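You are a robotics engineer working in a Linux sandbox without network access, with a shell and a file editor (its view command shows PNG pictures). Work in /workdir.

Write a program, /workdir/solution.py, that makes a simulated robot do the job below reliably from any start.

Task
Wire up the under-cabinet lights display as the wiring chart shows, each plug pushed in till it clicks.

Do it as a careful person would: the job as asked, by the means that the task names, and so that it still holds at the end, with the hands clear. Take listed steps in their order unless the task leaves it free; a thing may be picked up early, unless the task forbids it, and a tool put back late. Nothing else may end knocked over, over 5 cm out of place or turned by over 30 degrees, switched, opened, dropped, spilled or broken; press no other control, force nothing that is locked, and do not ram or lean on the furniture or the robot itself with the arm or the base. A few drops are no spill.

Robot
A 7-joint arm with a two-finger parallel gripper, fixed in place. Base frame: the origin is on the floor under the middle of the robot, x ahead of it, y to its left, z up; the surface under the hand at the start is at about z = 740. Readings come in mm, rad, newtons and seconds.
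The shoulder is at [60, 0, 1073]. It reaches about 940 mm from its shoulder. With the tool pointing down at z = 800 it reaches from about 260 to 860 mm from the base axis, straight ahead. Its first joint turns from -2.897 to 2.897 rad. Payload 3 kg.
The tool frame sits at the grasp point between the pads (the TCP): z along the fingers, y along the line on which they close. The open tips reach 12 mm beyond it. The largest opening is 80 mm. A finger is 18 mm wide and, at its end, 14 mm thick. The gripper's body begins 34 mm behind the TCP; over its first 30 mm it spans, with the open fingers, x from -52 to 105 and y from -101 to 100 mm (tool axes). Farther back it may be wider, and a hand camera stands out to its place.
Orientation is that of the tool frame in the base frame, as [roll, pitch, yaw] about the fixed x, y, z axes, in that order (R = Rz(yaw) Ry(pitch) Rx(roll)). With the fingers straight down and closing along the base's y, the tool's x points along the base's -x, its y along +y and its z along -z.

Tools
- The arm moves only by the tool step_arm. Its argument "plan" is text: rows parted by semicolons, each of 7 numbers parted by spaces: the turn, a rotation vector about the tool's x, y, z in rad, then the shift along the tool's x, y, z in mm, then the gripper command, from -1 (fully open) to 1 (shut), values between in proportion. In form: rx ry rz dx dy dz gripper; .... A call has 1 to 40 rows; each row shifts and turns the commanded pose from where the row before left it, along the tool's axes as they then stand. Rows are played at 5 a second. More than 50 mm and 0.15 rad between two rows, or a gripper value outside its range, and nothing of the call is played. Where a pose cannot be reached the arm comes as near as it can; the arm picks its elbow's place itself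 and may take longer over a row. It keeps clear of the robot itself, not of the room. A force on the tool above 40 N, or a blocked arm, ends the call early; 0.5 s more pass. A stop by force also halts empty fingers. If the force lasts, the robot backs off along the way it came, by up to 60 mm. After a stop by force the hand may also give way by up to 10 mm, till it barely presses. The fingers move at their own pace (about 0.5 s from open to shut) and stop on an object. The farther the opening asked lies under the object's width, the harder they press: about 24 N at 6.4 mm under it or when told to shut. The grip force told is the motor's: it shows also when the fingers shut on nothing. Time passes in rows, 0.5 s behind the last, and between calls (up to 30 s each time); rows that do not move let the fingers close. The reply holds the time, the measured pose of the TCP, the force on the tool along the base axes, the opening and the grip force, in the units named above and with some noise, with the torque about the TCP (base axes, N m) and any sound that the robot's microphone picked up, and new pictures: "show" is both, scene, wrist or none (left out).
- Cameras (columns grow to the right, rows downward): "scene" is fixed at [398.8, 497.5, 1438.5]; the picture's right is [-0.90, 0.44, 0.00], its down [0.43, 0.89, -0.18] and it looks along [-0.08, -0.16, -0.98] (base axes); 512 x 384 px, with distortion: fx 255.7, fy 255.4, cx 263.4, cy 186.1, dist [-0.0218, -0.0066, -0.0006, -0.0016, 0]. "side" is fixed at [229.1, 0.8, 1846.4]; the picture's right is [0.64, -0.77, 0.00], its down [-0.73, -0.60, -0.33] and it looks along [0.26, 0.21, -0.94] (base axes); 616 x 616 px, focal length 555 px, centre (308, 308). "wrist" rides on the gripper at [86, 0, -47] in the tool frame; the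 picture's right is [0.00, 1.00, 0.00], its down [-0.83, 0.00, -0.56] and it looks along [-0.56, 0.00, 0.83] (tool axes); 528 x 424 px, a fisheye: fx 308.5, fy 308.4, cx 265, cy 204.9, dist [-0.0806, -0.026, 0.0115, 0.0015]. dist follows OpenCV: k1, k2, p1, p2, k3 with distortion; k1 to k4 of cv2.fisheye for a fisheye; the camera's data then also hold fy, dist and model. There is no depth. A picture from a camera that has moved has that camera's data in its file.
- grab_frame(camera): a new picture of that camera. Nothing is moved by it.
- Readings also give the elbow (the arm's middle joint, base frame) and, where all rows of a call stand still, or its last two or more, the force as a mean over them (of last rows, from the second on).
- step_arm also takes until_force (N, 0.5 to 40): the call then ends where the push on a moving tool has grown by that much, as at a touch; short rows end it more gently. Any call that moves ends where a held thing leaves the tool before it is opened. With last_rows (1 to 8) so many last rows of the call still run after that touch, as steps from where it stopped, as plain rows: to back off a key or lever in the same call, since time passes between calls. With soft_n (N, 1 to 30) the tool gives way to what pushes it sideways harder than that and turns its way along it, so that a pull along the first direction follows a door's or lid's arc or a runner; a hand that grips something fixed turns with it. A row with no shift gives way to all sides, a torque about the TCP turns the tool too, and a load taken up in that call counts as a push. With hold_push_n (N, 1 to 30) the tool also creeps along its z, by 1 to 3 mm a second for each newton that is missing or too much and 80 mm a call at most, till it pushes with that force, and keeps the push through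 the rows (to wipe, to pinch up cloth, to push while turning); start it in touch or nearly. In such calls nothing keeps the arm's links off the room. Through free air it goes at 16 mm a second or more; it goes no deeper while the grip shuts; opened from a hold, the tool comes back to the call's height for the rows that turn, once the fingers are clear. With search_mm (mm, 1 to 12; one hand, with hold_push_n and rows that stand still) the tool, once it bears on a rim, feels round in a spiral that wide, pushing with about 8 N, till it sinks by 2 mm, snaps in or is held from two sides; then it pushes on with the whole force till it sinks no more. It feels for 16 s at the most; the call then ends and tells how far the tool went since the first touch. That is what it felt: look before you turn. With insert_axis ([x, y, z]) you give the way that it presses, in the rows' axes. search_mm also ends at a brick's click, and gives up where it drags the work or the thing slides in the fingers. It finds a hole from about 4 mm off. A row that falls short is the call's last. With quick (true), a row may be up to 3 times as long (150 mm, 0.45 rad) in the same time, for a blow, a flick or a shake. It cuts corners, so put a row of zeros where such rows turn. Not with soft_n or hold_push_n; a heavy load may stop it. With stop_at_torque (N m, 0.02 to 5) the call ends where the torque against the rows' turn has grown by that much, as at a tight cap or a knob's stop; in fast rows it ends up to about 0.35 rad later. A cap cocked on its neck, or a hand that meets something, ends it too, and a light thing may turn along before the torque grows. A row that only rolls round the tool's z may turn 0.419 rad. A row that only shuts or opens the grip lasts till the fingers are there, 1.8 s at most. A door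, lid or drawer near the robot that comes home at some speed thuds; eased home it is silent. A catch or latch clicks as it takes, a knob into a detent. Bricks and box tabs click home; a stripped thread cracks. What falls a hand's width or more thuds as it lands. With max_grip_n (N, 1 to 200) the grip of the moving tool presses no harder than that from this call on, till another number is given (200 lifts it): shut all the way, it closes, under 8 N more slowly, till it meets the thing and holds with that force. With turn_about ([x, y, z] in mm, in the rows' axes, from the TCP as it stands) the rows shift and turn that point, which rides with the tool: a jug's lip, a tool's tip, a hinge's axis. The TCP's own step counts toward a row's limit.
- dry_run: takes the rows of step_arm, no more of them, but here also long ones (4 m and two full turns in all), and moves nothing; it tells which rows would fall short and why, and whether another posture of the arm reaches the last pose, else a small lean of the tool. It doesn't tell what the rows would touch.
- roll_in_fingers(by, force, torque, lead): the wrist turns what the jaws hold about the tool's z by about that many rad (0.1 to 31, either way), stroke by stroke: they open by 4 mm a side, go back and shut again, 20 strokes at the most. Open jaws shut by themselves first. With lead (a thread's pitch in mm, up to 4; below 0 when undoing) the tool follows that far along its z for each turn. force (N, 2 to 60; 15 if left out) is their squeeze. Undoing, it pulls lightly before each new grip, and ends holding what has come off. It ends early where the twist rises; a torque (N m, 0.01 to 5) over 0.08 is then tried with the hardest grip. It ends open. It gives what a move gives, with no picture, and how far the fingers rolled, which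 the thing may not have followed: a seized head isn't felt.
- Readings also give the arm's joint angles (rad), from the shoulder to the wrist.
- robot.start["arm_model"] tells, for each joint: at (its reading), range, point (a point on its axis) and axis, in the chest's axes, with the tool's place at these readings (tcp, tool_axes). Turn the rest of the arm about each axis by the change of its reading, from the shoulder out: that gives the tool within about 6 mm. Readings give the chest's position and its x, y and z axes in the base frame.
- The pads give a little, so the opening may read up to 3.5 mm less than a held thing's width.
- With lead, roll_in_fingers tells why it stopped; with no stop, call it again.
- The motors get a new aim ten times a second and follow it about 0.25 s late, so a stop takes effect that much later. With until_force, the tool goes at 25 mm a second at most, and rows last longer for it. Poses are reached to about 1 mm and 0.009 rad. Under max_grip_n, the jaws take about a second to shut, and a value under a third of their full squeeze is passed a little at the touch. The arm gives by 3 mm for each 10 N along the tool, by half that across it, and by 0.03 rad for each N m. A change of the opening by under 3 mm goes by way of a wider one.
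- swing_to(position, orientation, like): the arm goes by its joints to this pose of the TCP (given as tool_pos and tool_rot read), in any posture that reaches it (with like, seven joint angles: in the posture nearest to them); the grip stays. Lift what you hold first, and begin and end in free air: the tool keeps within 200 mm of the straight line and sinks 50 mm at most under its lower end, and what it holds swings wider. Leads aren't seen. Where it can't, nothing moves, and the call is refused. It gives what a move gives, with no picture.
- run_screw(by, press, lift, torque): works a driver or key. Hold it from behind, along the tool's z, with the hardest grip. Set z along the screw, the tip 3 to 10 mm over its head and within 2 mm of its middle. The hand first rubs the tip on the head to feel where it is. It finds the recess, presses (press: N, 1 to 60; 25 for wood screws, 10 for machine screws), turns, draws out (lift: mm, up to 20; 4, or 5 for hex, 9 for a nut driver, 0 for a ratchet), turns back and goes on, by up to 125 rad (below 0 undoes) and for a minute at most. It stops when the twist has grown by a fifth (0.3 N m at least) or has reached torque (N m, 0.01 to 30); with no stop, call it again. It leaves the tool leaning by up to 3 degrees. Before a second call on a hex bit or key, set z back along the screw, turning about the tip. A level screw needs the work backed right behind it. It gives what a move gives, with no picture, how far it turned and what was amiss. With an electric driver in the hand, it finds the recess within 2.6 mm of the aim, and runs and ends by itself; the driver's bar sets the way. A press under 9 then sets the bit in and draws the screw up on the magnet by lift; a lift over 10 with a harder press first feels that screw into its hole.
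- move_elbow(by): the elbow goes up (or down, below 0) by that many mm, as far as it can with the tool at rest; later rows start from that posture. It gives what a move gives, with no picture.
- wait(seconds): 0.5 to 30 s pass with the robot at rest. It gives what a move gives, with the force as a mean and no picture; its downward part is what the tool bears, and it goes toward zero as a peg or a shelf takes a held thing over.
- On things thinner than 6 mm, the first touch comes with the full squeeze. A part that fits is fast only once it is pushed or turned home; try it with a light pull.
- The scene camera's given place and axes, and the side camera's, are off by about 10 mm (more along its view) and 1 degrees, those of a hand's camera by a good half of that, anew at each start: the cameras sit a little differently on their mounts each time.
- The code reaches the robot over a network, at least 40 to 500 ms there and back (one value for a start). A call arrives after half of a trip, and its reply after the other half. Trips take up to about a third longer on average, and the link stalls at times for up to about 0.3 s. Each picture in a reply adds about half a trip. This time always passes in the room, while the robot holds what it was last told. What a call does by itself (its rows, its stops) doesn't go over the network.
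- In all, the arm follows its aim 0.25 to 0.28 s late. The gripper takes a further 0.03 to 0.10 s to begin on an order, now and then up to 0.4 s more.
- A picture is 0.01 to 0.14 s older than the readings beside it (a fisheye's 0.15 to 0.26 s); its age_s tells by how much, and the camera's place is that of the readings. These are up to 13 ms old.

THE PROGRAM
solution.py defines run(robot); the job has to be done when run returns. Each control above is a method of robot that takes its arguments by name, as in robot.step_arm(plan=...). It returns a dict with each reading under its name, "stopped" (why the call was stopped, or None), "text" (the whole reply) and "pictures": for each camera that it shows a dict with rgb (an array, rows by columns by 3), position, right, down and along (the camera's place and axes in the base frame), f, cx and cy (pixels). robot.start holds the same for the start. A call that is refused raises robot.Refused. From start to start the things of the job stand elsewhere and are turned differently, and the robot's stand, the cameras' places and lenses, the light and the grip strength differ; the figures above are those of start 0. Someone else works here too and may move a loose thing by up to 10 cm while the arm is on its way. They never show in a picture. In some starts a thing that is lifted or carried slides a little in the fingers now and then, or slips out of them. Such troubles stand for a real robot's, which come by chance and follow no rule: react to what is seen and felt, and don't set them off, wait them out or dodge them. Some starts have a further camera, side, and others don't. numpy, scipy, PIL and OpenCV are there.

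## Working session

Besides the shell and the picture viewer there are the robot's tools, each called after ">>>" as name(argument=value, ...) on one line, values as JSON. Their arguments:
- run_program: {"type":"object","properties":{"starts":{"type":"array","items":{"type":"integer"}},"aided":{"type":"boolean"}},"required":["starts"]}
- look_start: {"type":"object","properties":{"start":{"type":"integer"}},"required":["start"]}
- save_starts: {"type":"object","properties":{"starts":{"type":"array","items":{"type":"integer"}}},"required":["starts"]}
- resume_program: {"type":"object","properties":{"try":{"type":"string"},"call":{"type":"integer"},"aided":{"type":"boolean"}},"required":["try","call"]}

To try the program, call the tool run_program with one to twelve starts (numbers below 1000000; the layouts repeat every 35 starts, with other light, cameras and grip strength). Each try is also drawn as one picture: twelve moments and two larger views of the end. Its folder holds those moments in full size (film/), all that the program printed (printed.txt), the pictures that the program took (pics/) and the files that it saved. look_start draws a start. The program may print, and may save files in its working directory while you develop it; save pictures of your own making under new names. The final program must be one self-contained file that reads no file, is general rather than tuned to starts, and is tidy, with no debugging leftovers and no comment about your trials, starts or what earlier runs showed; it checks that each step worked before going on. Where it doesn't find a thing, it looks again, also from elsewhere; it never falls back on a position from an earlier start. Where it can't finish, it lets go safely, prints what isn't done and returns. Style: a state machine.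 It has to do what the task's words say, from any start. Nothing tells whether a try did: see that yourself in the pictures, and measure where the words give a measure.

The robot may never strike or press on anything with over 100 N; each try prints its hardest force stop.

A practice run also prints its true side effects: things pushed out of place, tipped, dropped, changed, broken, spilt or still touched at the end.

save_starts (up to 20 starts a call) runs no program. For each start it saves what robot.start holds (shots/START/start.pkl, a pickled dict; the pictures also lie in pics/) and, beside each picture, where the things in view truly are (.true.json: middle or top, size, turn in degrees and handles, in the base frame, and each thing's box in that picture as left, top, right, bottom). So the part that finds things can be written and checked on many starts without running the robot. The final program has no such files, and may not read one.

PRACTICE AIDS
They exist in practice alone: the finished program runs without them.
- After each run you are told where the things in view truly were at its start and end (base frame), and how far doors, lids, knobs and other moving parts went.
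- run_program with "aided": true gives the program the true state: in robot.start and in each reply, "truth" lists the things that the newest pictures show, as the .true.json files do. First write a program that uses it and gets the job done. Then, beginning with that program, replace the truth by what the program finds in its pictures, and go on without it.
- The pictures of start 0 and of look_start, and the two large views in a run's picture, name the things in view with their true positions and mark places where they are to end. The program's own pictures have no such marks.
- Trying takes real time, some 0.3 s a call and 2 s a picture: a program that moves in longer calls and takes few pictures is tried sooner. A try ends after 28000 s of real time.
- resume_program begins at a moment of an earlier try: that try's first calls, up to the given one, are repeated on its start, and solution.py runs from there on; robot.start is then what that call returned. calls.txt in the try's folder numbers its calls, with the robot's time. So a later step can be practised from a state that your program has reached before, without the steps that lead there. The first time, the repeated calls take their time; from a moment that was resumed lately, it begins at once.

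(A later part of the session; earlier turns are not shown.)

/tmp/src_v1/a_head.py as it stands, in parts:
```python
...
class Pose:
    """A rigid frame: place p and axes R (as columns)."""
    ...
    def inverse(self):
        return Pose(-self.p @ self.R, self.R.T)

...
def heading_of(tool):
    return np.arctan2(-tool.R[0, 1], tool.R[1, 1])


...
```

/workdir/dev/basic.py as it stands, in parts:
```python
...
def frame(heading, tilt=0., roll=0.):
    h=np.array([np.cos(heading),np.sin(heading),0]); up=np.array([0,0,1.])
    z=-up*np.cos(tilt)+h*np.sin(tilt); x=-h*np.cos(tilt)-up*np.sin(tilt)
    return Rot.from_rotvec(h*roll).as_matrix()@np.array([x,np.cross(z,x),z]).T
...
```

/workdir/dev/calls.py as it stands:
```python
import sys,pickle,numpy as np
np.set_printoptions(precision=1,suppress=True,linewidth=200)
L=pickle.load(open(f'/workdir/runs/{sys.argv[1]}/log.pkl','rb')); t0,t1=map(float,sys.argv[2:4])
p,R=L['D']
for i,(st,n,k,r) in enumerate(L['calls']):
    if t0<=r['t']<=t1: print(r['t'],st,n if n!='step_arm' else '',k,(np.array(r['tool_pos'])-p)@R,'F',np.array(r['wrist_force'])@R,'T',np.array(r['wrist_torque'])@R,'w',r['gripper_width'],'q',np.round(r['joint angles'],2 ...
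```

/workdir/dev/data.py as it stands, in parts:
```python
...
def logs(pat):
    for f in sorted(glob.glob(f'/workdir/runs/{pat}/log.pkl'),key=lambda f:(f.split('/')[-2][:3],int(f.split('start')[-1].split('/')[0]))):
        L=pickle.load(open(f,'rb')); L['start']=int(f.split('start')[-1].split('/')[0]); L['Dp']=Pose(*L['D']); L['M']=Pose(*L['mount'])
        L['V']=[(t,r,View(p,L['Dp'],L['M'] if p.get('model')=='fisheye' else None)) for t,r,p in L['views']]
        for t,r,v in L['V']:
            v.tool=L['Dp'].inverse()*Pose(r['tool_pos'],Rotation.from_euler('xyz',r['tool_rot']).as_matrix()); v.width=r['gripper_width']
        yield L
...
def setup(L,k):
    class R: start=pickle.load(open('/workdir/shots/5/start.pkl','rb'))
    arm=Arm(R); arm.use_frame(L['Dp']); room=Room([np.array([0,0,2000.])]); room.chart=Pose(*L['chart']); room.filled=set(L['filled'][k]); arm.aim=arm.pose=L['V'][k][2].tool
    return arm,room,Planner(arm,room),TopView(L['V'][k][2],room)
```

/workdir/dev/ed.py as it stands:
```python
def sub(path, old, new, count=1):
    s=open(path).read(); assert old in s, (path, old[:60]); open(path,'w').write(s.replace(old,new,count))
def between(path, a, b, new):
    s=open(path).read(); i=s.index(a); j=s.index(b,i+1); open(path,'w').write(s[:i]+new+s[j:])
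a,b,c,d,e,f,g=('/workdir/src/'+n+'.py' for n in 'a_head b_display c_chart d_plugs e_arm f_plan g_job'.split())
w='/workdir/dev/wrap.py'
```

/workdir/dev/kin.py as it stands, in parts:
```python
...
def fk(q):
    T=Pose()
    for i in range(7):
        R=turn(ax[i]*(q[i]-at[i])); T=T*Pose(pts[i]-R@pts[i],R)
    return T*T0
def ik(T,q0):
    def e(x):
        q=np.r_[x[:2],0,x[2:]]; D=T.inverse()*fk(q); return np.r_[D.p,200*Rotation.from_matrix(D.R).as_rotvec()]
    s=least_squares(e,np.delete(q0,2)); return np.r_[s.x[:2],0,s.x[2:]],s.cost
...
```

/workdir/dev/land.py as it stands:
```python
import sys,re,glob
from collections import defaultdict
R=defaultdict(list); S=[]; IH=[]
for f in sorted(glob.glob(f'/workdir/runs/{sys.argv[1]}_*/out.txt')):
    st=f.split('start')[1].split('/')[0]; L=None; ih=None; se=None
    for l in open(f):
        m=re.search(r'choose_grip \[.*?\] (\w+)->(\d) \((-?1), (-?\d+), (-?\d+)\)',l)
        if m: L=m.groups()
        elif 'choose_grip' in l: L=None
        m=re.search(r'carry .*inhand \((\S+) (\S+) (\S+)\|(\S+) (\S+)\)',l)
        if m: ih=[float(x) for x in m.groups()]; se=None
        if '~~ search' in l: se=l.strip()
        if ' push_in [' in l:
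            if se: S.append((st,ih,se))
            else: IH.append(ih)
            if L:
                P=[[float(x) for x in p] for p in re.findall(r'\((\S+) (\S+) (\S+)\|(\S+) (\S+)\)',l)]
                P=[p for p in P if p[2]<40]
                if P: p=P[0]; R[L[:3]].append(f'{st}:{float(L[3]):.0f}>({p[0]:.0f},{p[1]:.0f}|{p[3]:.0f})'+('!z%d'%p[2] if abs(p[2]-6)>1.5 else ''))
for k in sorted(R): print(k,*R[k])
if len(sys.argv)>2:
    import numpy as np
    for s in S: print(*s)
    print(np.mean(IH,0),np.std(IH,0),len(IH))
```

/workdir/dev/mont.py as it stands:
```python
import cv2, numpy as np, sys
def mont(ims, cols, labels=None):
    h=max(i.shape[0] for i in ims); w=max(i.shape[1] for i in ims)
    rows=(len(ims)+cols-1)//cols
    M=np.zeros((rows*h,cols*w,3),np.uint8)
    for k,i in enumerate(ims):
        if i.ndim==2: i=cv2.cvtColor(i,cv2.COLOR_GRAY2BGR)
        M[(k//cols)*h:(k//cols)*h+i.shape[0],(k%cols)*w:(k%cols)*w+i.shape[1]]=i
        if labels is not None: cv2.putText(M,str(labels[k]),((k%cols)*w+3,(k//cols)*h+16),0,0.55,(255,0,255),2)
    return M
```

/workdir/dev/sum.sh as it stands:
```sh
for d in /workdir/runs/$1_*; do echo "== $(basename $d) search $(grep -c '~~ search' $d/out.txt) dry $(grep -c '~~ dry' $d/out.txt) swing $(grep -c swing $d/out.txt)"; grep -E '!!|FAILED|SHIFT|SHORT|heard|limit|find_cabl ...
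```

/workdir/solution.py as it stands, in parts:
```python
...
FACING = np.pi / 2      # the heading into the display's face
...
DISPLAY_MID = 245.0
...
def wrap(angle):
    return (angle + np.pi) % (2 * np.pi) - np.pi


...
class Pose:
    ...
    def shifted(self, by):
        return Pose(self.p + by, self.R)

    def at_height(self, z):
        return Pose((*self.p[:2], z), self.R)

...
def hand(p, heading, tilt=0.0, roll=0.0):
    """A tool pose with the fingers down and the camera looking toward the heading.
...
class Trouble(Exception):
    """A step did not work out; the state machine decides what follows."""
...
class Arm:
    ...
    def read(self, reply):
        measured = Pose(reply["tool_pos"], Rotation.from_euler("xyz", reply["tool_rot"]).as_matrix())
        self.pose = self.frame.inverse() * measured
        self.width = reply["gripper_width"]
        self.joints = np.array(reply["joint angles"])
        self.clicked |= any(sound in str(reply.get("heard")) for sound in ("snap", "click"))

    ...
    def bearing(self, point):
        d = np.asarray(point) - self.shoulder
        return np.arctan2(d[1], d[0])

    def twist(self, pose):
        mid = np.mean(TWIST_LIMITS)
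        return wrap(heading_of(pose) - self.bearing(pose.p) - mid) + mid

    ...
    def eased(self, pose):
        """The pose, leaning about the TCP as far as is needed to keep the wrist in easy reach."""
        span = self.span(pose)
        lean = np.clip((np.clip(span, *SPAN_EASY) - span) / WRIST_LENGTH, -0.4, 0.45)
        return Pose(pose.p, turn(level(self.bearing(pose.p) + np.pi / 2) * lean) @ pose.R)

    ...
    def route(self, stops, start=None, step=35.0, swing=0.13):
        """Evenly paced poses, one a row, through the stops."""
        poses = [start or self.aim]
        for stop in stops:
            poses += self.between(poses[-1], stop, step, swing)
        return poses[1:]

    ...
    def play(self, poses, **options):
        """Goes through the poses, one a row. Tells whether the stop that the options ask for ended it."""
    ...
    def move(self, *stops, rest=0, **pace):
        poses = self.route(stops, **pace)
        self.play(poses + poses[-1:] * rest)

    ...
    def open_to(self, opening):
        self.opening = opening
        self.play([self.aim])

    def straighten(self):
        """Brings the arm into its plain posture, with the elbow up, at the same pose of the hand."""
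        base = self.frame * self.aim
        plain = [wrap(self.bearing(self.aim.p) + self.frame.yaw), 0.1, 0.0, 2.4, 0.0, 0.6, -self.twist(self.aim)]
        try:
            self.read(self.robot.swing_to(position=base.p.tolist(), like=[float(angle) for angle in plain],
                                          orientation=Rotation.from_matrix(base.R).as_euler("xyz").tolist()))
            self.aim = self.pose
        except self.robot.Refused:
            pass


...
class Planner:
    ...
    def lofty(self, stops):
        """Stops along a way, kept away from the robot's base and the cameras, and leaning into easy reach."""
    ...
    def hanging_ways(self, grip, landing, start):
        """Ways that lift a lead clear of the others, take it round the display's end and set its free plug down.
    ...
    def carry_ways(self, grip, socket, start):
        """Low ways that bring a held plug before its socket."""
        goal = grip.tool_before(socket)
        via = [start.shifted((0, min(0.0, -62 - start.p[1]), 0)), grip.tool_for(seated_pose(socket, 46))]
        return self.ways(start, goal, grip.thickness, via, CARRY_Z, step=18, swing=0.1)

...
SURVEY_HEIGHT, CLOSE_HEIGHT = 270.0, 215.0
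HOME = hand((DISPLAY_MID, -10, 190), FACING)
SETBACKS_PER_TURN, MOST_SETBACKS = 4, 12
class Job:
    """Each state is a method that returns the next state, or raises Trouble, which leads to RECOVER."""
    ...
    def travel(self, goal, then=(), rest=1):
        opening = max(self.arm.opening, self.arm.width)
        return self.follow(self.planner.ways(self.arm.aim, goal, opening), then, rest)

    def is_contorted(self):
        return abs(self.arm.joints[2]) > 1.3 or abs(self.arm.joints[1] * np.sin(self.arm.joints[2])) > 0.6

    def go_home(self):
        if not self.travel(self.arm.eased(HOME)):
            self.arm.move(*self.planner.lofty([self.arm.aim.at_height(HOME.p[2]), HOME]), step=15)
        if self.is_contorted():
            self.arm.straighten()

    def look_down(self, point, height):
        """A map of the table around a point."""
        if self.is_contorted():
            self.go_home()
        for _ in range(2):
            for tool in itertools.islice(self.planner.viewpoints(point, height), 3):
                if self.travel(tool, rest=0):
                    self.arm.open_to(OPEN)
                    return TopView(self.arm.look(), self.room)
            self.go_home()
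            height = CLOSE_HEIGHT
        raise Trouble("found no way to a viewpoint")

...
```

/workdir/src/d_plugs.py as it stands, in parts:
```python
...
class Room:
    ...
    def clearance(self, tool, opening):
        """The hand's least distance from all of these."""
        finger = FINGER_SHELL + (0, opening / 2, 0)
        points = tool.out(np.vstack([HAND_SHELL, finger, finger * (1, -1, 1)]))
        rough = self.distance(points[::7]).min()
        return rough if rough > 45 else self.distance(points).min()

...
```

```bash
cd /workdir && bash dev/sum.sh 018 150 | cut -c1-150 | head -60; python3 dev/land.py 018 | cut -c1-400
```

```text
== 018_start22 search 4 dry 0 swing 2
== 018_start23 search 3 dry 0 swing 2
== 018_start24 search 3 dry 753 swing 1
 ~~ SHORT out of reach, approached as far as the arm can: row 9 (row 9: joint 5, 6 at its end (1 is at the shoulder); short by 7.0 mm and 0.087 rad)
 ~~ SHORT out of reach, approached as far as the arm can: row 2 (row 2: joint 5, 6 at its end (1 is at the shoulder); short by 9.0 mm and 0.122 rad)
363 v39 check_sockets FAILED yellow at (253.5 -23.8 189.3|-90 -14) 21.3 ['(256.8 -13.9 44.9|91 0)', '(362.8 -13.9 44.9|90 -1)'] [-0.4 0.3 0.5 2.1 2.9 
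!! CHECK_SOCKETS: found no way to a viewpoint
 ~~ SHORT out of reach, approached as far as the arm can: row 2 (row 2: joint 5, 6 at its end (1 is at the shoulder); short by 8.0 mm and 0.122 rad)
 ~~ SHORT out of reach, approached as far as the arm can: row 2 (row 2: joint 5, 6 at its end (1 is at the shoulder); short by 9.0 mm and 0.122 rad)
 ~~ SHORT out of reach, approached as far as the arm can: row 2 (row 2: joint 5, 6 at its end (1 is at the shoulder); short by 9.0 mm and 0.122 rad)
368 v39 look_at_sockets FAILED green at (254.7 -24.4 189.9|-90 -14) 21.3 ['(-65.3 244.0 5.9|10 0)', '(-53.3 173.0 5.9|10 0)'] [-0.4 0.3 0.5 2.1 2.9 -0
!! LOOK_AT_SOCKETS: found no way to a viewpoint
 ~~ SHORT out of reach, approached as far as the arm can: row 2 (row 2: joint 5, 6 at its end (1 is at the shoulder); short by 9.0 mm and 0.122 rad)
 ~~ SHORT out of reach, approached as far as the arm can: row 2 (row 2: joint 5, 6 at its end (1 is at the shoulder); short by 8.0 mm and 0.122 rad)
 ~~ SHORT out of reach, approached as far as the arm can: row 2 (row 2: joint 5, 6 at its end (1 is at the shoulder); short by 8.0 mm and 0.122 rad)
373 v39 look_at_sockets FAILED green at (253.6 -24.7 188.5|-90 -13) 21.3 ['(-65.3 244.0 5.9|10 0)', '(-53.3 173.0 5.9|10 0)'] [-0.4 0.3 0.5 2.1 2.9 -0
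!! LOOK_AT_SOCKETS: found no way to a viewpoint
 ~~ SHORT out of reach, approached as far as the arm can: row 2 (row 2: joint 5, 6 at its end (1 is at the shoulder); short by 9.0 mm and 0.122 rad)
 ~~ SHORT out of reach, approached as far as the arm can: row 2 (row 2: joint 5, 6 at its end (1 is at the shoulder); short by 9.0 mm and 0.122 rad)
 ~~ SHORT out of reach, approached as far as the arm can: row 2 (row 2: joint 5, 6 at its end (1 is at the shoulder); short by 8.0 mm and 0.122 rad)
379 v39 look_at_sockets FAILED green at (253.6 -25.1 190.6|-90 -14) 21.3 ['(-65.3 244.0 5.9|10 0)', '(-53.3 173.0 5.9|10 0)'] [-0.4 0.2 0.5 2.1 2.9 -0
!! LOOK_AT_SOCKETS: found no way to a viewpoint
 ~~ SHORT out of reach, approached as far as the arm can: row 2 (row 2: joint 5, 6 at its end (1 is at the shoulder); short by 9.0 mm and 0.122 rad)
 ~~ SHORT out of reach, approached as far as the arm can: row 2 (row 2: joint 5, 6 at its end (1 is at the shoulder); short by 8.0 mm and 0.122 rad)
 ~~ SHORT out of reach, approached as far as the arm can: row 2 (row 2: joint 5, 6 at its end (1 is at the shoulder); short by 9.0 mm and 0.122 rad)
384 v39 look_at_sockets FAILED green at (253.0 -24.3 190.5|-90 -13) 21.3 ['(-65.3 244.0 5.9|10 0)', '(-53.3 173.0 5.9|10 0)'] [-0.4 0.3 0.5 2.1 2.9 -0
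!! LOOK_AT_SOCKETS: found no way to a viewpoint
 ~~ SHORT out of reach, approached as far as the arm can: row 2 (row 2: joint 5, 6 at its end (1 is at the shoulder); short by 9.0 mm and 0.122 rad)
 ~~ SHORT out of reach, approached as far as the arm can: row 2 (row 2: joint 5, 6 at its end (1 is at the shoulder); short by 8.0 mm and 0.122 rad)
 ~~ SHORT out of reach, approached as far as the arm can: row 2 (row 2: joint 5, 6 at its end (1 is at the shoulder); short by 8.0 mm and 0.122 rad)
390 v39 look_at_sockets FAILED black at (252.1 -23.8 190.0|-90 -13) 21.3 ['(3.8 -89.0 5.9|34 0)', '(43.8 -148.0 5.9|34 0)'] [-0.4 0.3 0.5 2.1 2.9 -0.6
!! LOOK_AT_SOCKETS: found no way to a viewpoint
 ~~ SHORT out of reach, approached as far as the arm can: row 2 (row 2: joint 5, 6 at its end (1 is at the shoulder); short by 8.0 mm and 0.122 rad)
 ~~ SHORT out of reach, approached as far as the arm can: row 2 (row 2: joint 5, 6 at its end (1 is at the shoulder); short by 7.0 mm and 0.122 rad)
 ~~ SHORT out of reach, approached as far as the arm can: row 2 (row 2: joint 5, 6 at its end (1 is at the shoulder); short by 9.0 mm and 0.122 rad)
395 v39 look_at_sockets FAILED black at (251.9 -24.7 190.6|-90 -13) 21.3 ['(3.8 -89.0 5.9|34 0)', '(43.8 -148.0 5.9|34 0)'] [-0.4 0.3 0.5 2.1 2.9 -0.6
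!! LOOK_AT_SOCKETS: found no way to a viewpoint
 ~~ SHORT out of reach, approached as far as the arm can: row 2 (row 2: joint 5, 6 at its end (1 is at the shoulder); short by 7.0 mm and 0.105 rad)
 ~~ SHORT out of reach, approached as far as the arm can: row 2 (row 2: joint 5, 6 at its end (1 is at the shoulder); short by 8.0 mm and 0.122 rad)
 ~~ SHORT out of reach, approached as far as the arm can: row 2 (row 2: joint 5, 6 at its end (1 is at the shoulder); short by 8.0 mm and 0.122 rad)
401 v39 look_at_sockets FAILED black at (252.0 -24.8 189.8|-90 -13) 21.3 ['(3.8 -89.0 5.9|34 0)', '(43.8 -148.0 5.9|34 0)'] [-0.4 0.3 0.5 2.1 2.9 -0.6
!! LOOK_AT_SOCKETS: found no way to a viewpoint
 ~~ SHORT out of reach, approached as far as the arm can: row 2 (row 2: joint 5, 6 at its end (1 is at the shoulder); short by 8.0 mm and 0.122 rad)
 ~~ SHORT out of reach, approached as far as the arm can: row 2 (row 2: joint 5, 6 at its end (1 is at the shoulder); short by 8.0 mm and 0.122 rad)
 ~~ SHORT out of reach, approached as far as the arm can: row 2 (row 2: joint 5, 6 at its end (1 is at the shoulder); short by 8.0 mm and 0.122 rad)
406 v39 look_at_sockets FAILED black at (251.2 -23.4 188.7|-90 -13) 21.3 ['(3.8 -89.0 5.9|34 0)', '(43.8 -148.0 5.9|34 0)'] [-0.4 0.3 0.5 2.1 2.9 -0.6
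!! LOOK_AT_SOCKETS: found no way to a viewpoint
 ~~ SHORT out of reach, approached as far as the arm can: row 2 (row 2: joint 5, 6 at its end (1 is at the shoulder); short by 8.0 mm and 0.122 rad)
 ~~ SHORT out of reach, approached as far as the arm can: row 2 (row 2: joint 5, 6 at its end (1 is at the shoulder); short by 8.0 mm and 0.122 rad)
 ~~ SHORT out of reach, approached as far as the arm can: row 2 (row 2: joint 5, 6 at its end (1 is at the shoulder); short by 8.0 mm and 0.122 rad)
412 v39 look_at_sockets FAILED green at (251.1 -24.5 189.8|-90 -13) 21.3 ['(-65.3 244.0 5.9|10 0)', '(-53.3 173.0 5.9|10 0)'] [-0.4 0.3 0.5 2.1 2.9 -0
!! LOOK_AT_SOCKETS: found no way to a viewpoint
 ~~ SHORT out of reach, approached as far as the arm can: row 2 (row 2: joint 5, 6 at its end (1 is at the shoulder); short by 7.0 mm and 0.122 rad)
 ~~ SHORT out of reach, approached as far as the arm can: row 2 (row 2: joint 5, 6 at its end (1 is at the shoulder); short by 8.0 mm and 0.122 rad)
 ~~ SHORT out of reach, approached as far as the arm can: row 2 (row 2: joint 5, 6 at its end (1 is at the shoulder); short by 8.0 mm and 0.122 rad)
417 v39 look_at_sockets FAILED green at (249.7 -24.7 188.4|-90 -13) 21.3 ['(-65.3 244.0 5.9|10 0)', '(-53.3 173.0 5.9|10 0)'] [-0.4 0.3 0.5 2.1 2.9 -0
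!! LOOK_AT_SOCKETS: found no way to a viewpoint
 ~~ SHORT out of reach, approached as far as the arm can: row 2 (row 2: joint 5, 6 at its end (1 is at the shoulder); short by 8.0 mm and 0.122 rad)
 ~~ SHORT out of reach, approached as far as the arm can: row 2 (row 2: joint 5, 6 at its end (1 is at the shoulder); short by 8.0 mm and 0.122 rad)
 ~~ SHORT out of reach, approached as far as the arm can: row 2 (row 2: joint 5, 6 at its end (1 is at the shoulder); short by 8.0 mm and 0.122 rad)
('black', '1', '-1') 22:-31>(-28,-95|119) 23:-31>(-40,-114|130) 25:-31>(-56,-158|149) 28:-31>(-28,-95|119) 29:-31>(-27,-91|118) 30:-31>(-54,-129|139) 33:-51>(-67,-93|159)
('blue', '6', '1') 22:478>(483,-134|26) 23:478>(442,-115|43) 24:478>(446,-112|44) 25:398>(410,-115|49) 28:478>(484,-134|28) 29:478>(482,-126|32) 30:478>(476,-132|31) 33:478>(482,-130|29)
('green', '2', '1') 22:209>(214,-117|48) 33:209>(199,-87|66)
('green', '3', '-1') 23:73>(72,-105|125) 25:73>(83,-81|110) 28:73>(66,-114|131) 29:73>(63,-132|140) 30:73>(60,-121|135)
('red', '4', '1') 28:308>(325,-134|42) 29:308>(320,-121|47) 33:408>(399,-128|31)
('red', '8', '-1') 22:335>(349,-71|106) 23:335>(346,-76|109) 24:335>(317,-126|138) 25:255>(266,-123|143) 30:335>(316,-141|144)
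('yellow', '7', '-1') 22:149>(160,-141|157) 23:129>(170,-116|148) 24:129>(160,-94|145) 25:149>(149,-135|158) 28:169>(211,-128|143) 29:169>(172,-104|141) 30:169>(180,-129|147)
('yellow', '7', '1') 33:579>(580,-129|22)
```

```bash
cd /workdir && python3 dev/calls.py 018_start24 335 364 | cut -c1-150 | tail -14; cat > dev/sw.py <<'E'
import sys; sys.path.insert(0,'dev')
from data import *
import kin
out=[]
for L in logs(sys.argv[1]):
    arm,room,pl,top=setup(L,20); prev=None; mx=0
    for st,n,k,r in L['calls']:
        q=np.array(r['joint angles']); mx=max(mx,abs(q[4]))
        if n=='swing_to':
            P=[L['Dp'].inverse()*Pose(T.p,T.R) for T in (kin.fk(prev+(q-prev)*s) for s in np.linspace(0,1,12))]
            out.append((round(min(room.clearance(p,80) for p in P)),L['start'],prev.round(1),(P[6].p).round(),round(max(np.arccos(-p.R[2,2]) for p in P),2)))
        prev=q
    print(L['start'],round(mx,1),end='; ')
print()
for o in sorted(out,key=lambda o:o[0])[:8]: print(*o)
print(len(out))
E
python3 dev/sw.py '01[458]_*'; python3 - <<'E'
import sys; sys.path.insert(0,'dev')
from data import *
import kin
L=next(logs('018_start24')); arm,room,pl,top=setup(L,20)
q0=np.array(L['calls'][-1][3]['joint angles']); T=kin.fk(q0); q1,_=kin.ik(T,np.array([0,.1,0,2.4,0,.6,0])); print(q0,q1)
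for s in np.linspace(0,1,7):
    T=kin.fk(q0+(q1-q0)*s); p=L['Dp'].inverse()*Pose(T.p,T.R); print(p.p,round(np.arccos(-p.R[2,2]),2),round(heading_of(p),2),round(room.clearance(p,80)))
E
```

```text
340.6 take  {'until_force': 3.0} [165.4 -98.   17.5] F [-0.3  0.7  0.8] T [-0.  0.  0.] w 28.9 q [0.6, 0.42, -0.16, 2.5, 2.32, 0.13, -2.42] 
341.4 take  {'until_force': 3.0} [165.4 -98.2  16.6] F [ 0.8 -0.1 -0.8] T [-0. -0. -0.] w 28.9 q [0.61, 0.42, -0.17, 2.49, 2.32, 0.14, -2.43] 
342.4 take  {} [165.4 -98.1  16.6] F [-0.3 -0.5 -0.1] T [ 0.  -0.  -0.1] w 11.8 q [0.61, 0.42, -0.17, 2.49, 2.32, 0.14, -2.43] 
343.6 take  {} [165.4 -98.4  50.5] F [0.1 0.4 0.4] T [-0.  0. -0.] w 11.8 q [0.53, 0.3, -0.08, 2.55, 2.16, 0.07, -2.27] 
347.3 carry  {} [257.9 -37.2  54.4] F [ 0.6 -0.7 -0.6] T [0. 0. 0.] w 11.8 q [0.42, 0.4, -0.15, 2.41, 2.1, -0.04, -1.83] 
348.1 carry  {} [257.5 -37.8  55.4] F [-0.5 -0.7  0.1] T [-0.  -0.  -0.1] w 11.8 q [0.42, 0.4, -0.15, 2.42, 2.1, -0.05, -1.83] 
348.9 carry  {} [258.6 -38.7  54.2] F [0.3 0.1 0.1] T [ 0. -0. -0.] w 11.8 q [0.42, 0.4, -0.16, 2.42, 2.11, -0.04, -1.84] 
349.7 carry  {} [258.4 -39.5  55.2] F [0.1 0.1 0. ] T [-0.  0.  0.] w 11.8 q [0.42, 0.39, -0.16, 2.42, 2.11, -0.04, -1.84] 
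354.0 push_in  {'until_force': 14.0} [256.9 -20.8  55.2] F [-3.4 -3.2  0.6] T [-0.   0.   0.1] w 11.8 q [0.31, 0.42, -0.05, 2.38, 1.98, -0.08, -1.72] 
355.4 push_in  {} [256.9 -20.7  55.2] F [-0.1  0.4  0.3] T [-0.  0. -0.] w 21.3 q [0.31, 0.42, -0.05, 2.38, 1.98, -0.08, -1.73] 
356.8 push_in  {} [257.8 -29.2  90.5] F [-1.   0.3  0.2] T [ 0. -0.  0.] w 21.3 q [-0.3, 0.36, 0.59, 2.45, 1.8, -0.28, -1.64] 
360.6 check_sockets  {} [254.5 -24.1 189.1] F [ 0.6 -0.5  1. ] T [-0. -0.  0.] w 21.3 q [-0.35, 0.25, 0.49, 2.13, 2.86, -0.57, -2.81] 
362.7 check_sockets  {} [253.5 -23.8 189.3] F [ 0.4 -0.4 -0.3] T [0. 0. 0.] w 21.3 q [-0.35, 0.25, 0.5, 2.13, 2.86, -0.57, -2.8] 
363.9 recover  {} [253.9 -23.9 188.2] F [-0.6 -0.   0.3] T [-0. -0. -0.] w 21.3 q [-0.35, 0.26, 0.49, 2.13, 2.86, -0.57, -2.8] 
0 1.5; 1 1.4; 2 1.6; 3 1.3; 5 1.9; 6 1.5; 8 1.8; 9 1.7; 10 1.4; 13 1.8; 5 2.1; 11 1.8; 12 1.9; 14 1.8; 16 2.2; 17 1.9; 18 1.7; 20 1.6; 21 1.6; 22 1.8; 22 1.6; 23 1.7; 24 2.9; 25 1.9; 28 1.5; 29 1.8; 30 1.7; 33 1.9; 
19 13 [ 1.7  0.6 -1.9  2.7  0.8  0.8 -0.9] [197. -72.  73.] 0.42
20 8 [ 1.8  0.5 -2.   2.7  0.7  0.8 -0.8] [198. -64.  80.] 0.39
25 13 [ 1.9  0.5 -2.1  2.7  0.6  0.7 -0.8] [201. -62.  84.] 0.36
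25 22 [ 1.5  0.7 -1.7  2.6  0.9  0.9 -0.9] [225. -75.  76.] 0.37
25 23 [ 1.6  0.8 -1.7  2.6  1.   1.  -0.9] [232. -98.  59.] 0.47
26 5 [-2.1  0.8  1.9  2.7 -1.   1.   0.5] [ 221. -109.   63.] 0.53
29 8 [ 1.9  0.4 -2.2  2.8  0.6  0.7 -0.7] [202. -58.  89.] 0.34
29 5 [-2.4  0.5  2.1  2.8 -0.7  0.8  0.3] [241. -78.  83.] 0.37
64
[-0.87  0.29  0.62  2.1   2.88 -0.57 -3.23] [-0.33 -0.09  0.    2.69  0.12  0.29 -0.43]
[424.38 -37.58 188.87] 0.25 1.56 88
[497.95 -37.38 191.98] 0.44 1.46 80
[537.32 -16.07 213.59] 0.61 1.42 93
[536.91   9.44 231.75] 0.67 1.46 112
[506.03  20.72 233.26] 0.61 1.54 118
[462.39   5.55 216.51] 0.45 1.58 106
[424.38 -37.58 188.87] 0.25 1.56 88
```

```bash
cd /workdir && PYTHONPATH=dev python3 - <<'E'
from ed import *
sub(g,"HOME = hand((DISPLAY_MID, -10, 190), FACING)","HOME = hand((DISPLAY_MID, -30, 250), FACING)")
between(g,"    def is_contorted(self):","    def look_down(",'''    def go_home(self):
        """Brings the hand high over the display and the arm into its plain posture."""
        arm, home = self.arm, self.arm.eased(HOME)
        if not self.travel(home):
            arm.play(arm.route(self.planner.lofty([arm.aim.at_height(HOME.p[2]), HOME])), until_force=15.0)
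        if arm.pose.p[2] < HOME.p[2] - 70:
            raise Trouble("the hand could not rise")
        arm.straighten(home)

''')
sub(g,"        if self.is_contorted():\n","        if self.arm.is_contorted():\n")
s=open(e).read(); i=s.index("    def straighten(self):")
open(e,'w').write(s[:i]+'''    def is_contorted(self):
        _, lean, upper_roll, _, lower_roll, _, _ = self.joints
        return abs(upper_roll) > 1.3 or abs(lean * np.sin(upper_roll)) > 0.6 or abs(lower_roll) > 1.7

    def straighten(self, pose):
        """Swings to a pose nearby in the plain posture, with the elbow up."""
        base = self.frame * pose
        plain = [wrap(self.bearing(pose.p) + self.frame.yaw), 0.0, 0.0, 2.4, 0.0, 0.7, -self.twist(pose)]
        try:
            self.read(self.robot.swing_to(position=base.p.tolist(), like=[float(angle) for angle in plain],
                                          orientation=Rotation.from_matrix(base.R).as_euler("xyz").tolist()))
            self.aim = self.pose
        except self.robot.Refused as refusal:
            print(f"The arm keeps its posture: {refusal}")
''')
E
cat > dev/faults.py <<'E'

# ---- fault injection (development only)
def _inject():
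    import random
    st={'rng':None,'n':0}
    bl,ca,pi,init=Job.bring_lead,Job.carry,Job.push_in,Job.__init__
    def _init(s,r):
        init(s,r); st['rng']=random.Random(int(sum(r.start['tool_pos'])*10)+SEED)
    def drop(s,ways,lo,hi):
        poses=next(iter(ways)); k=max(1,int(len(poses)*st['rng'].uniform(lo,hi)))
        s.arm.play(poses[:k]); s.arm.open_to(24); s.arm.open_to(0); st['n']+=1
        raise Trouble(f'INJECTED drop at {s.arm.pose.p.round()}')
    def _bl(s):
        if st['n']<5 and st['rng'].random()<0.35: drop(s,s.planner.hanging_ways(s.grip,s.landing,s.arm.aim),0.05,1)
        return bl(s)
    def _ca(s):
        u=st['rng'].random()
        if st['n']<5 and u<0.17: drop(s,s.planner.carry_ways(s.grip,s.socket,s.arm.aim),0.3,1)
        r=ca(s)
        if st['n']<5 and u>0.9:
            st['n']+=1; print('INJECTED miss'); s.arm.move(s.arm.aim.shifted((0,0,16)))
        return r
    Job.bring_lead,Job.carry,Job.__init__=_bl,_ca,_init
SEED=1
_inject()
E
cat src/*.py dev/faults.py dev/wrap.py > solution.py; python3 -c "import ast;ast.parse(open('solution.py').read())"
cat > dev/sum.sh <<'E'
for d in /workdir/runs/$1_*; do echo "== $(basename $d) search $(grep -c '~~ search' $d/out.txt) dry $(grep -c '~~ dry' $d/out.txt) swing $(grep -c swing $d/out.txt)"; grep -E '!!|FAILED|SHIFT|SHORT|heard|limit|find_cable|lay_down|~~ stopped' $d/out.txt | grep -vE 'Done: all|it sank and bears' | tr -s ' ' | sed -E "s/ \[[-0-9. ]+\]$//; s/\.[0-9]([ |)])/\1/g; s/'//g" | cut -c1-${2:-170} | head -${3:-25}; done
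E
```

```text
(no output)
```

>>> run_program(starts=[24,31,32,34,8,4], aided=true)

```text
start 24: the program ran to its end; ended at 1044 s after 711 calls; force stops 0; side effects: none; picture: runs/019_start24/film.png
truly, at the start (base frame, mm): black lead middle [428.0, 328.0, 743.0]; black plug middle [441.0, 271.0, 746.0], turned -146.0 degrees; black plug middle [382.0, 231.0, 746.0], turned -146.0 degrees; green lead middle [721.0, 436.0, 743.0]; green plug middle [774.0, 340.0, 746.0], turned -170.0 degrees; green plug middle [703.0, 328.0, 746.0], turned -170.0 degrees; red lead middle [499.0, -450.0, 743.0]; red plug middle [513.0, -342.0, 746.0], turned -27.0 degrees; red plug middle [578.0, -374.0, 746.0], turned -27.0 degrees; yellow lead middle [417.0, 491.0, 743.0]; yellow plug middle [435.0, 383.0, 746.0], turned 170.0 degrees; yellow plug middle [364.0, 395.0, 746.0], turned 170.0 degrees; blue lead middle [429.0, -262.0, 743.0]; blue plug middle [353.0, -185.0, 746.0], turned 25.0 degrees; blue plug middle [418.0, -154.0, 746.0], turned 25.0 degrees
truly, at the end (base frame, mm): black lead middle [457.0, 297.0, 763.0]; black plug middle [515.0, 275.0, 784.0], turned -90.0 degrees; black plug middle [516.0, 212.0, 785.0], turned -90.0 degrees; green lead middle [416.0, 131.0, 763.0]; green plug middle [516.0, 161.0, 785.0], turned -90.0 degrees; green plug middle [516.0, 108.0, 785.0], turned -90.0 degrees; red lead middle [437.0, 52.0, 755.0]; red plug middle [516.0, 63.0, 785.0], turned 91.0 degrees; red plug middle [465.0, -63.0, 746.0], turned 11.0 degrees; yellow lead middle [431.0, -41.0, 765.0]; yellow plug middle [516.0, -88.0, 785.0], turned -90.0 degrees; yellow plug middle [516.0, 18.0, 785.0], turned -89.0 degrees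; blue lead middle [426.0, -119.0, 765.0]; blue plug middle [516.0, -27.0, 785.0], turned -90.0 degrees; blue plug middle [515.0, -220.0, 784.0], turned -90.0 degrees; wiring chart middle [781.0, 45.0, 873.0], turned -100.0 degrees

start 31: the program ran to its end; ended at 756 s after 471 calls; force stops 0; side effects: none; picture: runs/019_start31/film.png
truly, at the start (base frame, mm): black lead middle [395.0, 306.0, 743.0]; black plug middle [449.0, 211.0, 746.0], turned -169.0 degrees; black plug middle [378.0, 198.0, 746.0], turned -169.0 degrees; green lead middle [606.0, 264.0, 743.0]; green plug middle [645.0, 162.0, 746.0], turned -178.0 degrees; green plug middle [573.0, 160.0, 746.0], turned -178.0 degrees; red lead middle [558.0, -590.0, 743.0]; red plug middle [539.0, -483.0, 746.0], turned -9.0 degrees; red plug middle [610.0, -495.0, 746.0], turned -9.0 degrees; yellow lead middle [271.0, 136.0, 743.0]; yellow plug middle [317.0, 36.0, 746.0], turned -175.0 degrees; yellow plug middle [245.0, 30.0, 746.0], turned -175.0 degrees; blue lead middle [345.0, -501.0, 743.0]; blue plug middle [318.0, -395.0, 746.0], turned -5.0 degrees; blue plug middle [390.0, -402.0, 746.0], turned -5.0 degrees; wiring chart middle [662.0, -224.0, 873.0], turned -91.0 degrees
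truly, at the end (base frame, mm): black lead middle [395.0, 306.0, 743.0]; black plug middle [449.0, 211.0, 746.0], turned -169.0 degrees; black plug middle [378.0, 198.0, 746.0], turned -169.0 degrees; green lead middle [302.0, -94.0, 752.0]; green plug middle [383.0, -63.0, 746.0], turned -95.0 degrees; green plug middle [416.0, -92.0, 785.0], turned -90.0 degrees; red lead middle [330.0, -244.0, 761.0]; red plug middle [416.0, -137.0, 785.0], turned -90.0 degrees; red plug middle [414.0, -354.0, 784.0], turned -90.0 degrees; yellow lead middle [329.0, -234.0, 764.0]; yellow plug middle [416.0, -288.0, 785.0], turned -90.0 degrees; yellow plug middle [416.0, -182.0, 785.0], turned -90.0 degrees; blue lead middle [293.0, -245.0, 753.0]; blue plug middle [415.0, -227.0, 786.0], turned -90.0 degrees; blue plug middle [298.0, -379.0, 746.0], turned -172.0 degrees; wiring chart middle [662.0, -224.0, 873.0], turned -91.0 degrees

start 32: the program ran to its end; ended at 1585 s after 1108 calls; force stops 0; side effects: none; picture: runs/019_start32/film.png
truly, at the start (base frame, mm): black lead middle [528.0, 309.0, 744.0]; black plug middle [563.0, 206.0, 746.0], turned -180.0 degrees; black plug middle [492.0, 205.0, 747.0], turned 179.0 degrees; green lead middle [547.0, 328.0, 743.0]; green plug middle [594.0, 228.0, 746.0], turned -172.0 degrees; green plug middle [522.0, 222.0, 746.0], turned -178.0 degrees; red lead middle [359.0, -523.0, 743.0]; red plug middle [325.0, -419.0, 746.0], turned -1.0 degrees; red plug middle [397.0, -420.0, 746.0], turned -1.0 degrees; yellow lead middle [457.0, 268.0, 743.0]; yellow plug middle [430.0, 162.0, 746.0], turned 146.0 degrees; yellow plug middle [370.0, 202.0, 746.0], turned 146.0 degrees; blue lead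 middle [391.0, -591.0, 744.0]; blue plug middle [355.0, -488.0, 747.0], turned 0.0 degrees; blue plug middle [427.0, -489.0, 746.0], turned 0.0 degrees; wiring chart middle [691.0, -102.0, 873.0], turned -80.0 degrees
truly, at the end (base frame, mm): black lead middle [366.0, 42.0, 763.0]; black plug middle [466.0, 75.0, 785.0], turned -90.0 degrees; black plug middle [466.0, 12.0, 785.0], turned -90.0 degrees; green lead middle [366.0, -62.0, 762.0]; green plug middle [466.0, -38.0, 785.0], turned -91.0 degrees; green plug middle [465.0, -92.0, 784.0], turned -90.0 degrees; red lead middle [413.0, -236.0, 779.0]; red plug middle [466.0, -137.0, 785.0], turned -90.0 degrees; red plug middle [466.0, -354.0, 785.0], turned -129.0 degrees; yellow lead middle [368.0, -235.0, 760.0]; yellow plug middle [466.0, -182.0, 785.0], turned -90.0 degrees; yellow plug middle [466.0, -288.0, 784.0], turned -91.0 degrees; blue lead middle [376.0, -322.0, 764.0]; blue plug middle [466.0, -227.0, 784.0], turned -90.0 degrees; blue plug middle [466.0, -420.0, 785.0], turned -90.0 degrees; wiring chart middle [691.0, -102.0, 873.0], turned -80.0 degrees

start 34: the program ran to its end; ended at 977 s after 595 calls; force stops 0; side effects: none; picture: runs/019_start34/film.png
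truly, at the start (base frame, mm): black lead middle [383.0, 430.0, 743.0]; black plug middle [411.0, 324.0, 746.0], turned 176.0 degrees; black plug middle [339.0, 329.0, 746.0], turned 176.0 degrees; green lead middle [681.0, 471.0, 743.0]; green plug middle [680.0, 362.0, 746.0], turned 160.0 degrees; green plug middle [612.0, 387.0, 746.0], turned 160.0 degrees; red lead middle [642.0, -383.0, 743.0]; red plug middle [550.0, -324.0, 746.0], turned 38.0 degrees; red plug middle [607.0, -280.0, 746.0], turned 38.0 degrees; yellow lead middle [458.0, 513.0, 744.0]; yellow plug middle [463.0, 404.0, 746.0], turned 163.0 degrees; yellow plug middle [394.0, 424.0, 747.0], turned 162.0 degrees; blue lead middle [295.0, -339.0, 743.0]; blue plug middle [318.0, -232.0, 746.0], turned -32.0 degrees; blue plug middle [379.0, -270.0, 746.0], turned -32.0 degrees
truly, at the end (base frame, mm): black lead middle [366.0, 242.0, 763.0]; black plug middle [466.0, 275.0, 785.0], turned -90.0 degrees; black plug middle [466.0, 211.0, 785.0], turned -90.0 degrees; green lead middle [366.0, 133.0, 768.0]; green plug middle [466.0, 108.0, 786.0], turned 90.0 degrees; green plug middle [466.0, 162.0, 785.0], turned 90.0 degrees; red lead middle [382.0, -47.0, 759.0]; red plug middle [465.0, 63.0, 784.0], turned -90.0 degrees; red plug middle [466.0, -154.0, 785.0], turned -90.0 degrees; yellow lead middle [367.0, -36.0, 762.0]; yellow plug middle [466.0, 18.0, 785.0], turned -90.0 degrees; yellow plug middle [466.0, -88.0, 785.0], turned -90.0 degrees; blue lead middle [377.0, -123.0, 762.0]; blue plug middle [466.0, -27.0, 785.0], turned -90.0 degrees; blue plug middle [466.0, -220.0, 785.0], turned -90.0 degrees; wiring chart middle [706.0, 32.0, 873.0], turned -87.0 degrees

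start 8: the program ran to its end; ended at 717 s after 406 calls; force stops 0; side effects: none; picture: runs/019_start8/film.png
truly, at the start (base frame, mm): black lead middle [394.0, 347.0, 743.0]; black plug middle [421.0, 241.0, 746.0], turned 175.0 degrees; black plug middle [349.0, 247.0, 746.0], turned 175.0 degrees; green lead middle [601.0, 270.0, 743.0]; green plug middle [655.0, 175.0, 746.0], turned -170.0 degrees; green plug middle [584.0, 162.0, 746.0], turned -170.0 degrees; red lead middle [561.0, -580.0, 743.0]; red plug middle [514.0, -482.0, 746.0], turned 6.0 degrees; red plug middle [586.0, -474.0, 746.0], turned 6.0 degrees; yellow lead middle [319.0, 190.0, 743.0]; yellow plug middle [340.0, 76.0, 746.0], turned 156.0 degrees; yellow plug middle [274.0, 105.0, 746.0], turned 156.0 degrees; blue lead middle [370.0, -569.0, 743.0]; blue plug middle [304.0, -482.0, 746.0], turned 18.0 degrees; blue plug middle [372.0, -460.0, 746.0], turned 18.0 degrees
truly, at the end (base frame, mm): black lead middle [394.0, 347.0, 743.0]; black plug middle [421.0, 241.0, 746.0], turned 175.0 degrees; black plug middle [349.0, 247.0, 746.0], turned 175.0 degrees; green lead middle [245.0, -22.0, 743.0]; green plug middle [321.0, 77.0, 746.0], turned -54.0 degrees; green plug middle [359.0, -73.0, 748.0], turned -97.0 degrees; red lead middle [331.0, -197.0, 761.0]; red plug middle [416.0, -87.0, 785.0], turned -89.0 degrees; red plug middle [416.0, -304.0, 785.0], turned -90.0 degrees; yellow lead middle [233.0, 195.0, 743.0]; yellow plug middle [346.0, 178.0, 746.0], turned -140.0 degrees; yellow plug middle [278.0, 95.0, 746.0], turned -152.0 degrees; blue lead middle [327.0, -270.0, 762.0]; blue plug middle [416.0, -177.0, 785.0], turned -90.0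 degrees; blue plug middle [416.0, -370.0, 785.0], turned -90.0 degrees; wiring chart middle [711.0, -126.0, 873.0], turned -74.0 degrees

start 4: the program ran to its end; ended at 1311 s after 764 calls; force stops 0; side effects: none; picture: runs/019_start4/film.png
truly, at the start (base frame, mm): black lead middle [419.0, 379.0, 743.0]; black plug middle [480.0, 289.0, 746.0], turned -165.0 degrees; black plug middle [411.0, 270.0, 746.0], turned -165.0 degrees; green lead middle [588.0, 332.0, 743.0]; green plug middle [667.0, 257.0, 746.0], turned -153.0 degrees; green plug middle [603.0, 224.0, 746.0], turned -153.0 degrees; red lead middle [612.0, -541.0, 743.0]; red plug middle [600.0, -433.0, 746.0], turned -13.0 degrees; red plug middle [670.0, -449.0, 746.0], turned -13.0 degrees; yellow lead middle [361.0, 291.0, 743.0]; yellow plug middle [386.0, 180.0, 746.0], turned 166.0 degrees; yellow plug middle [316.0, 198.0, 746.0], turned 166.0 degrees; blue lead middle [334.0, -393.0, 743.0]; blue plug middle [346.0, -285.0, 746.0], turned -26.0 degrees; blue plug middle [411.0, -316.0, 746.0], turned -26.0 degrees
truly, at the end (base frame, mm): black lead middle [366.0, 142.0, 763.0]; black plug middle [466.0, 175.0, 785.0], turned -90.0 degrees; black plug middle [466.0, 112.0, 785.0], turned -90.0 degrees; green lead middle [376.0, -7.0, 791.0]; green plug middle [466.0, 62.0, 785.0], turned -91.0 degrees; green plug middle [466.0, 8.0, 785.0], turned -90.0 degrees; red lead middle [382.0, -148.0, 761.0]; red plug middle [466.0, -37.0, 785.0], turned -90.0 degrees; red plug middle [466.0, -254.0, 785.0], turned -90.0 degrees; yellow lead middle [362.0, -250.0, 764.0]; yellow plug middle [466.0, -188.0, 785.0], turned -90.0 degrees; yellow plug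 middle [430.0, -256.0, 753.0], turned 25.0 degrees; blue lead middle [380.0, -210.0, 770.0]; blue plug middle [466.0, -127.0, 785.0], turned -91.0 degrees; blue plug middle [466.0, -320.0, 785.0], turned -90.0 degrees; wiring chart middle [769.0, -183.0, 873.0], turned -85.0 degrees
```

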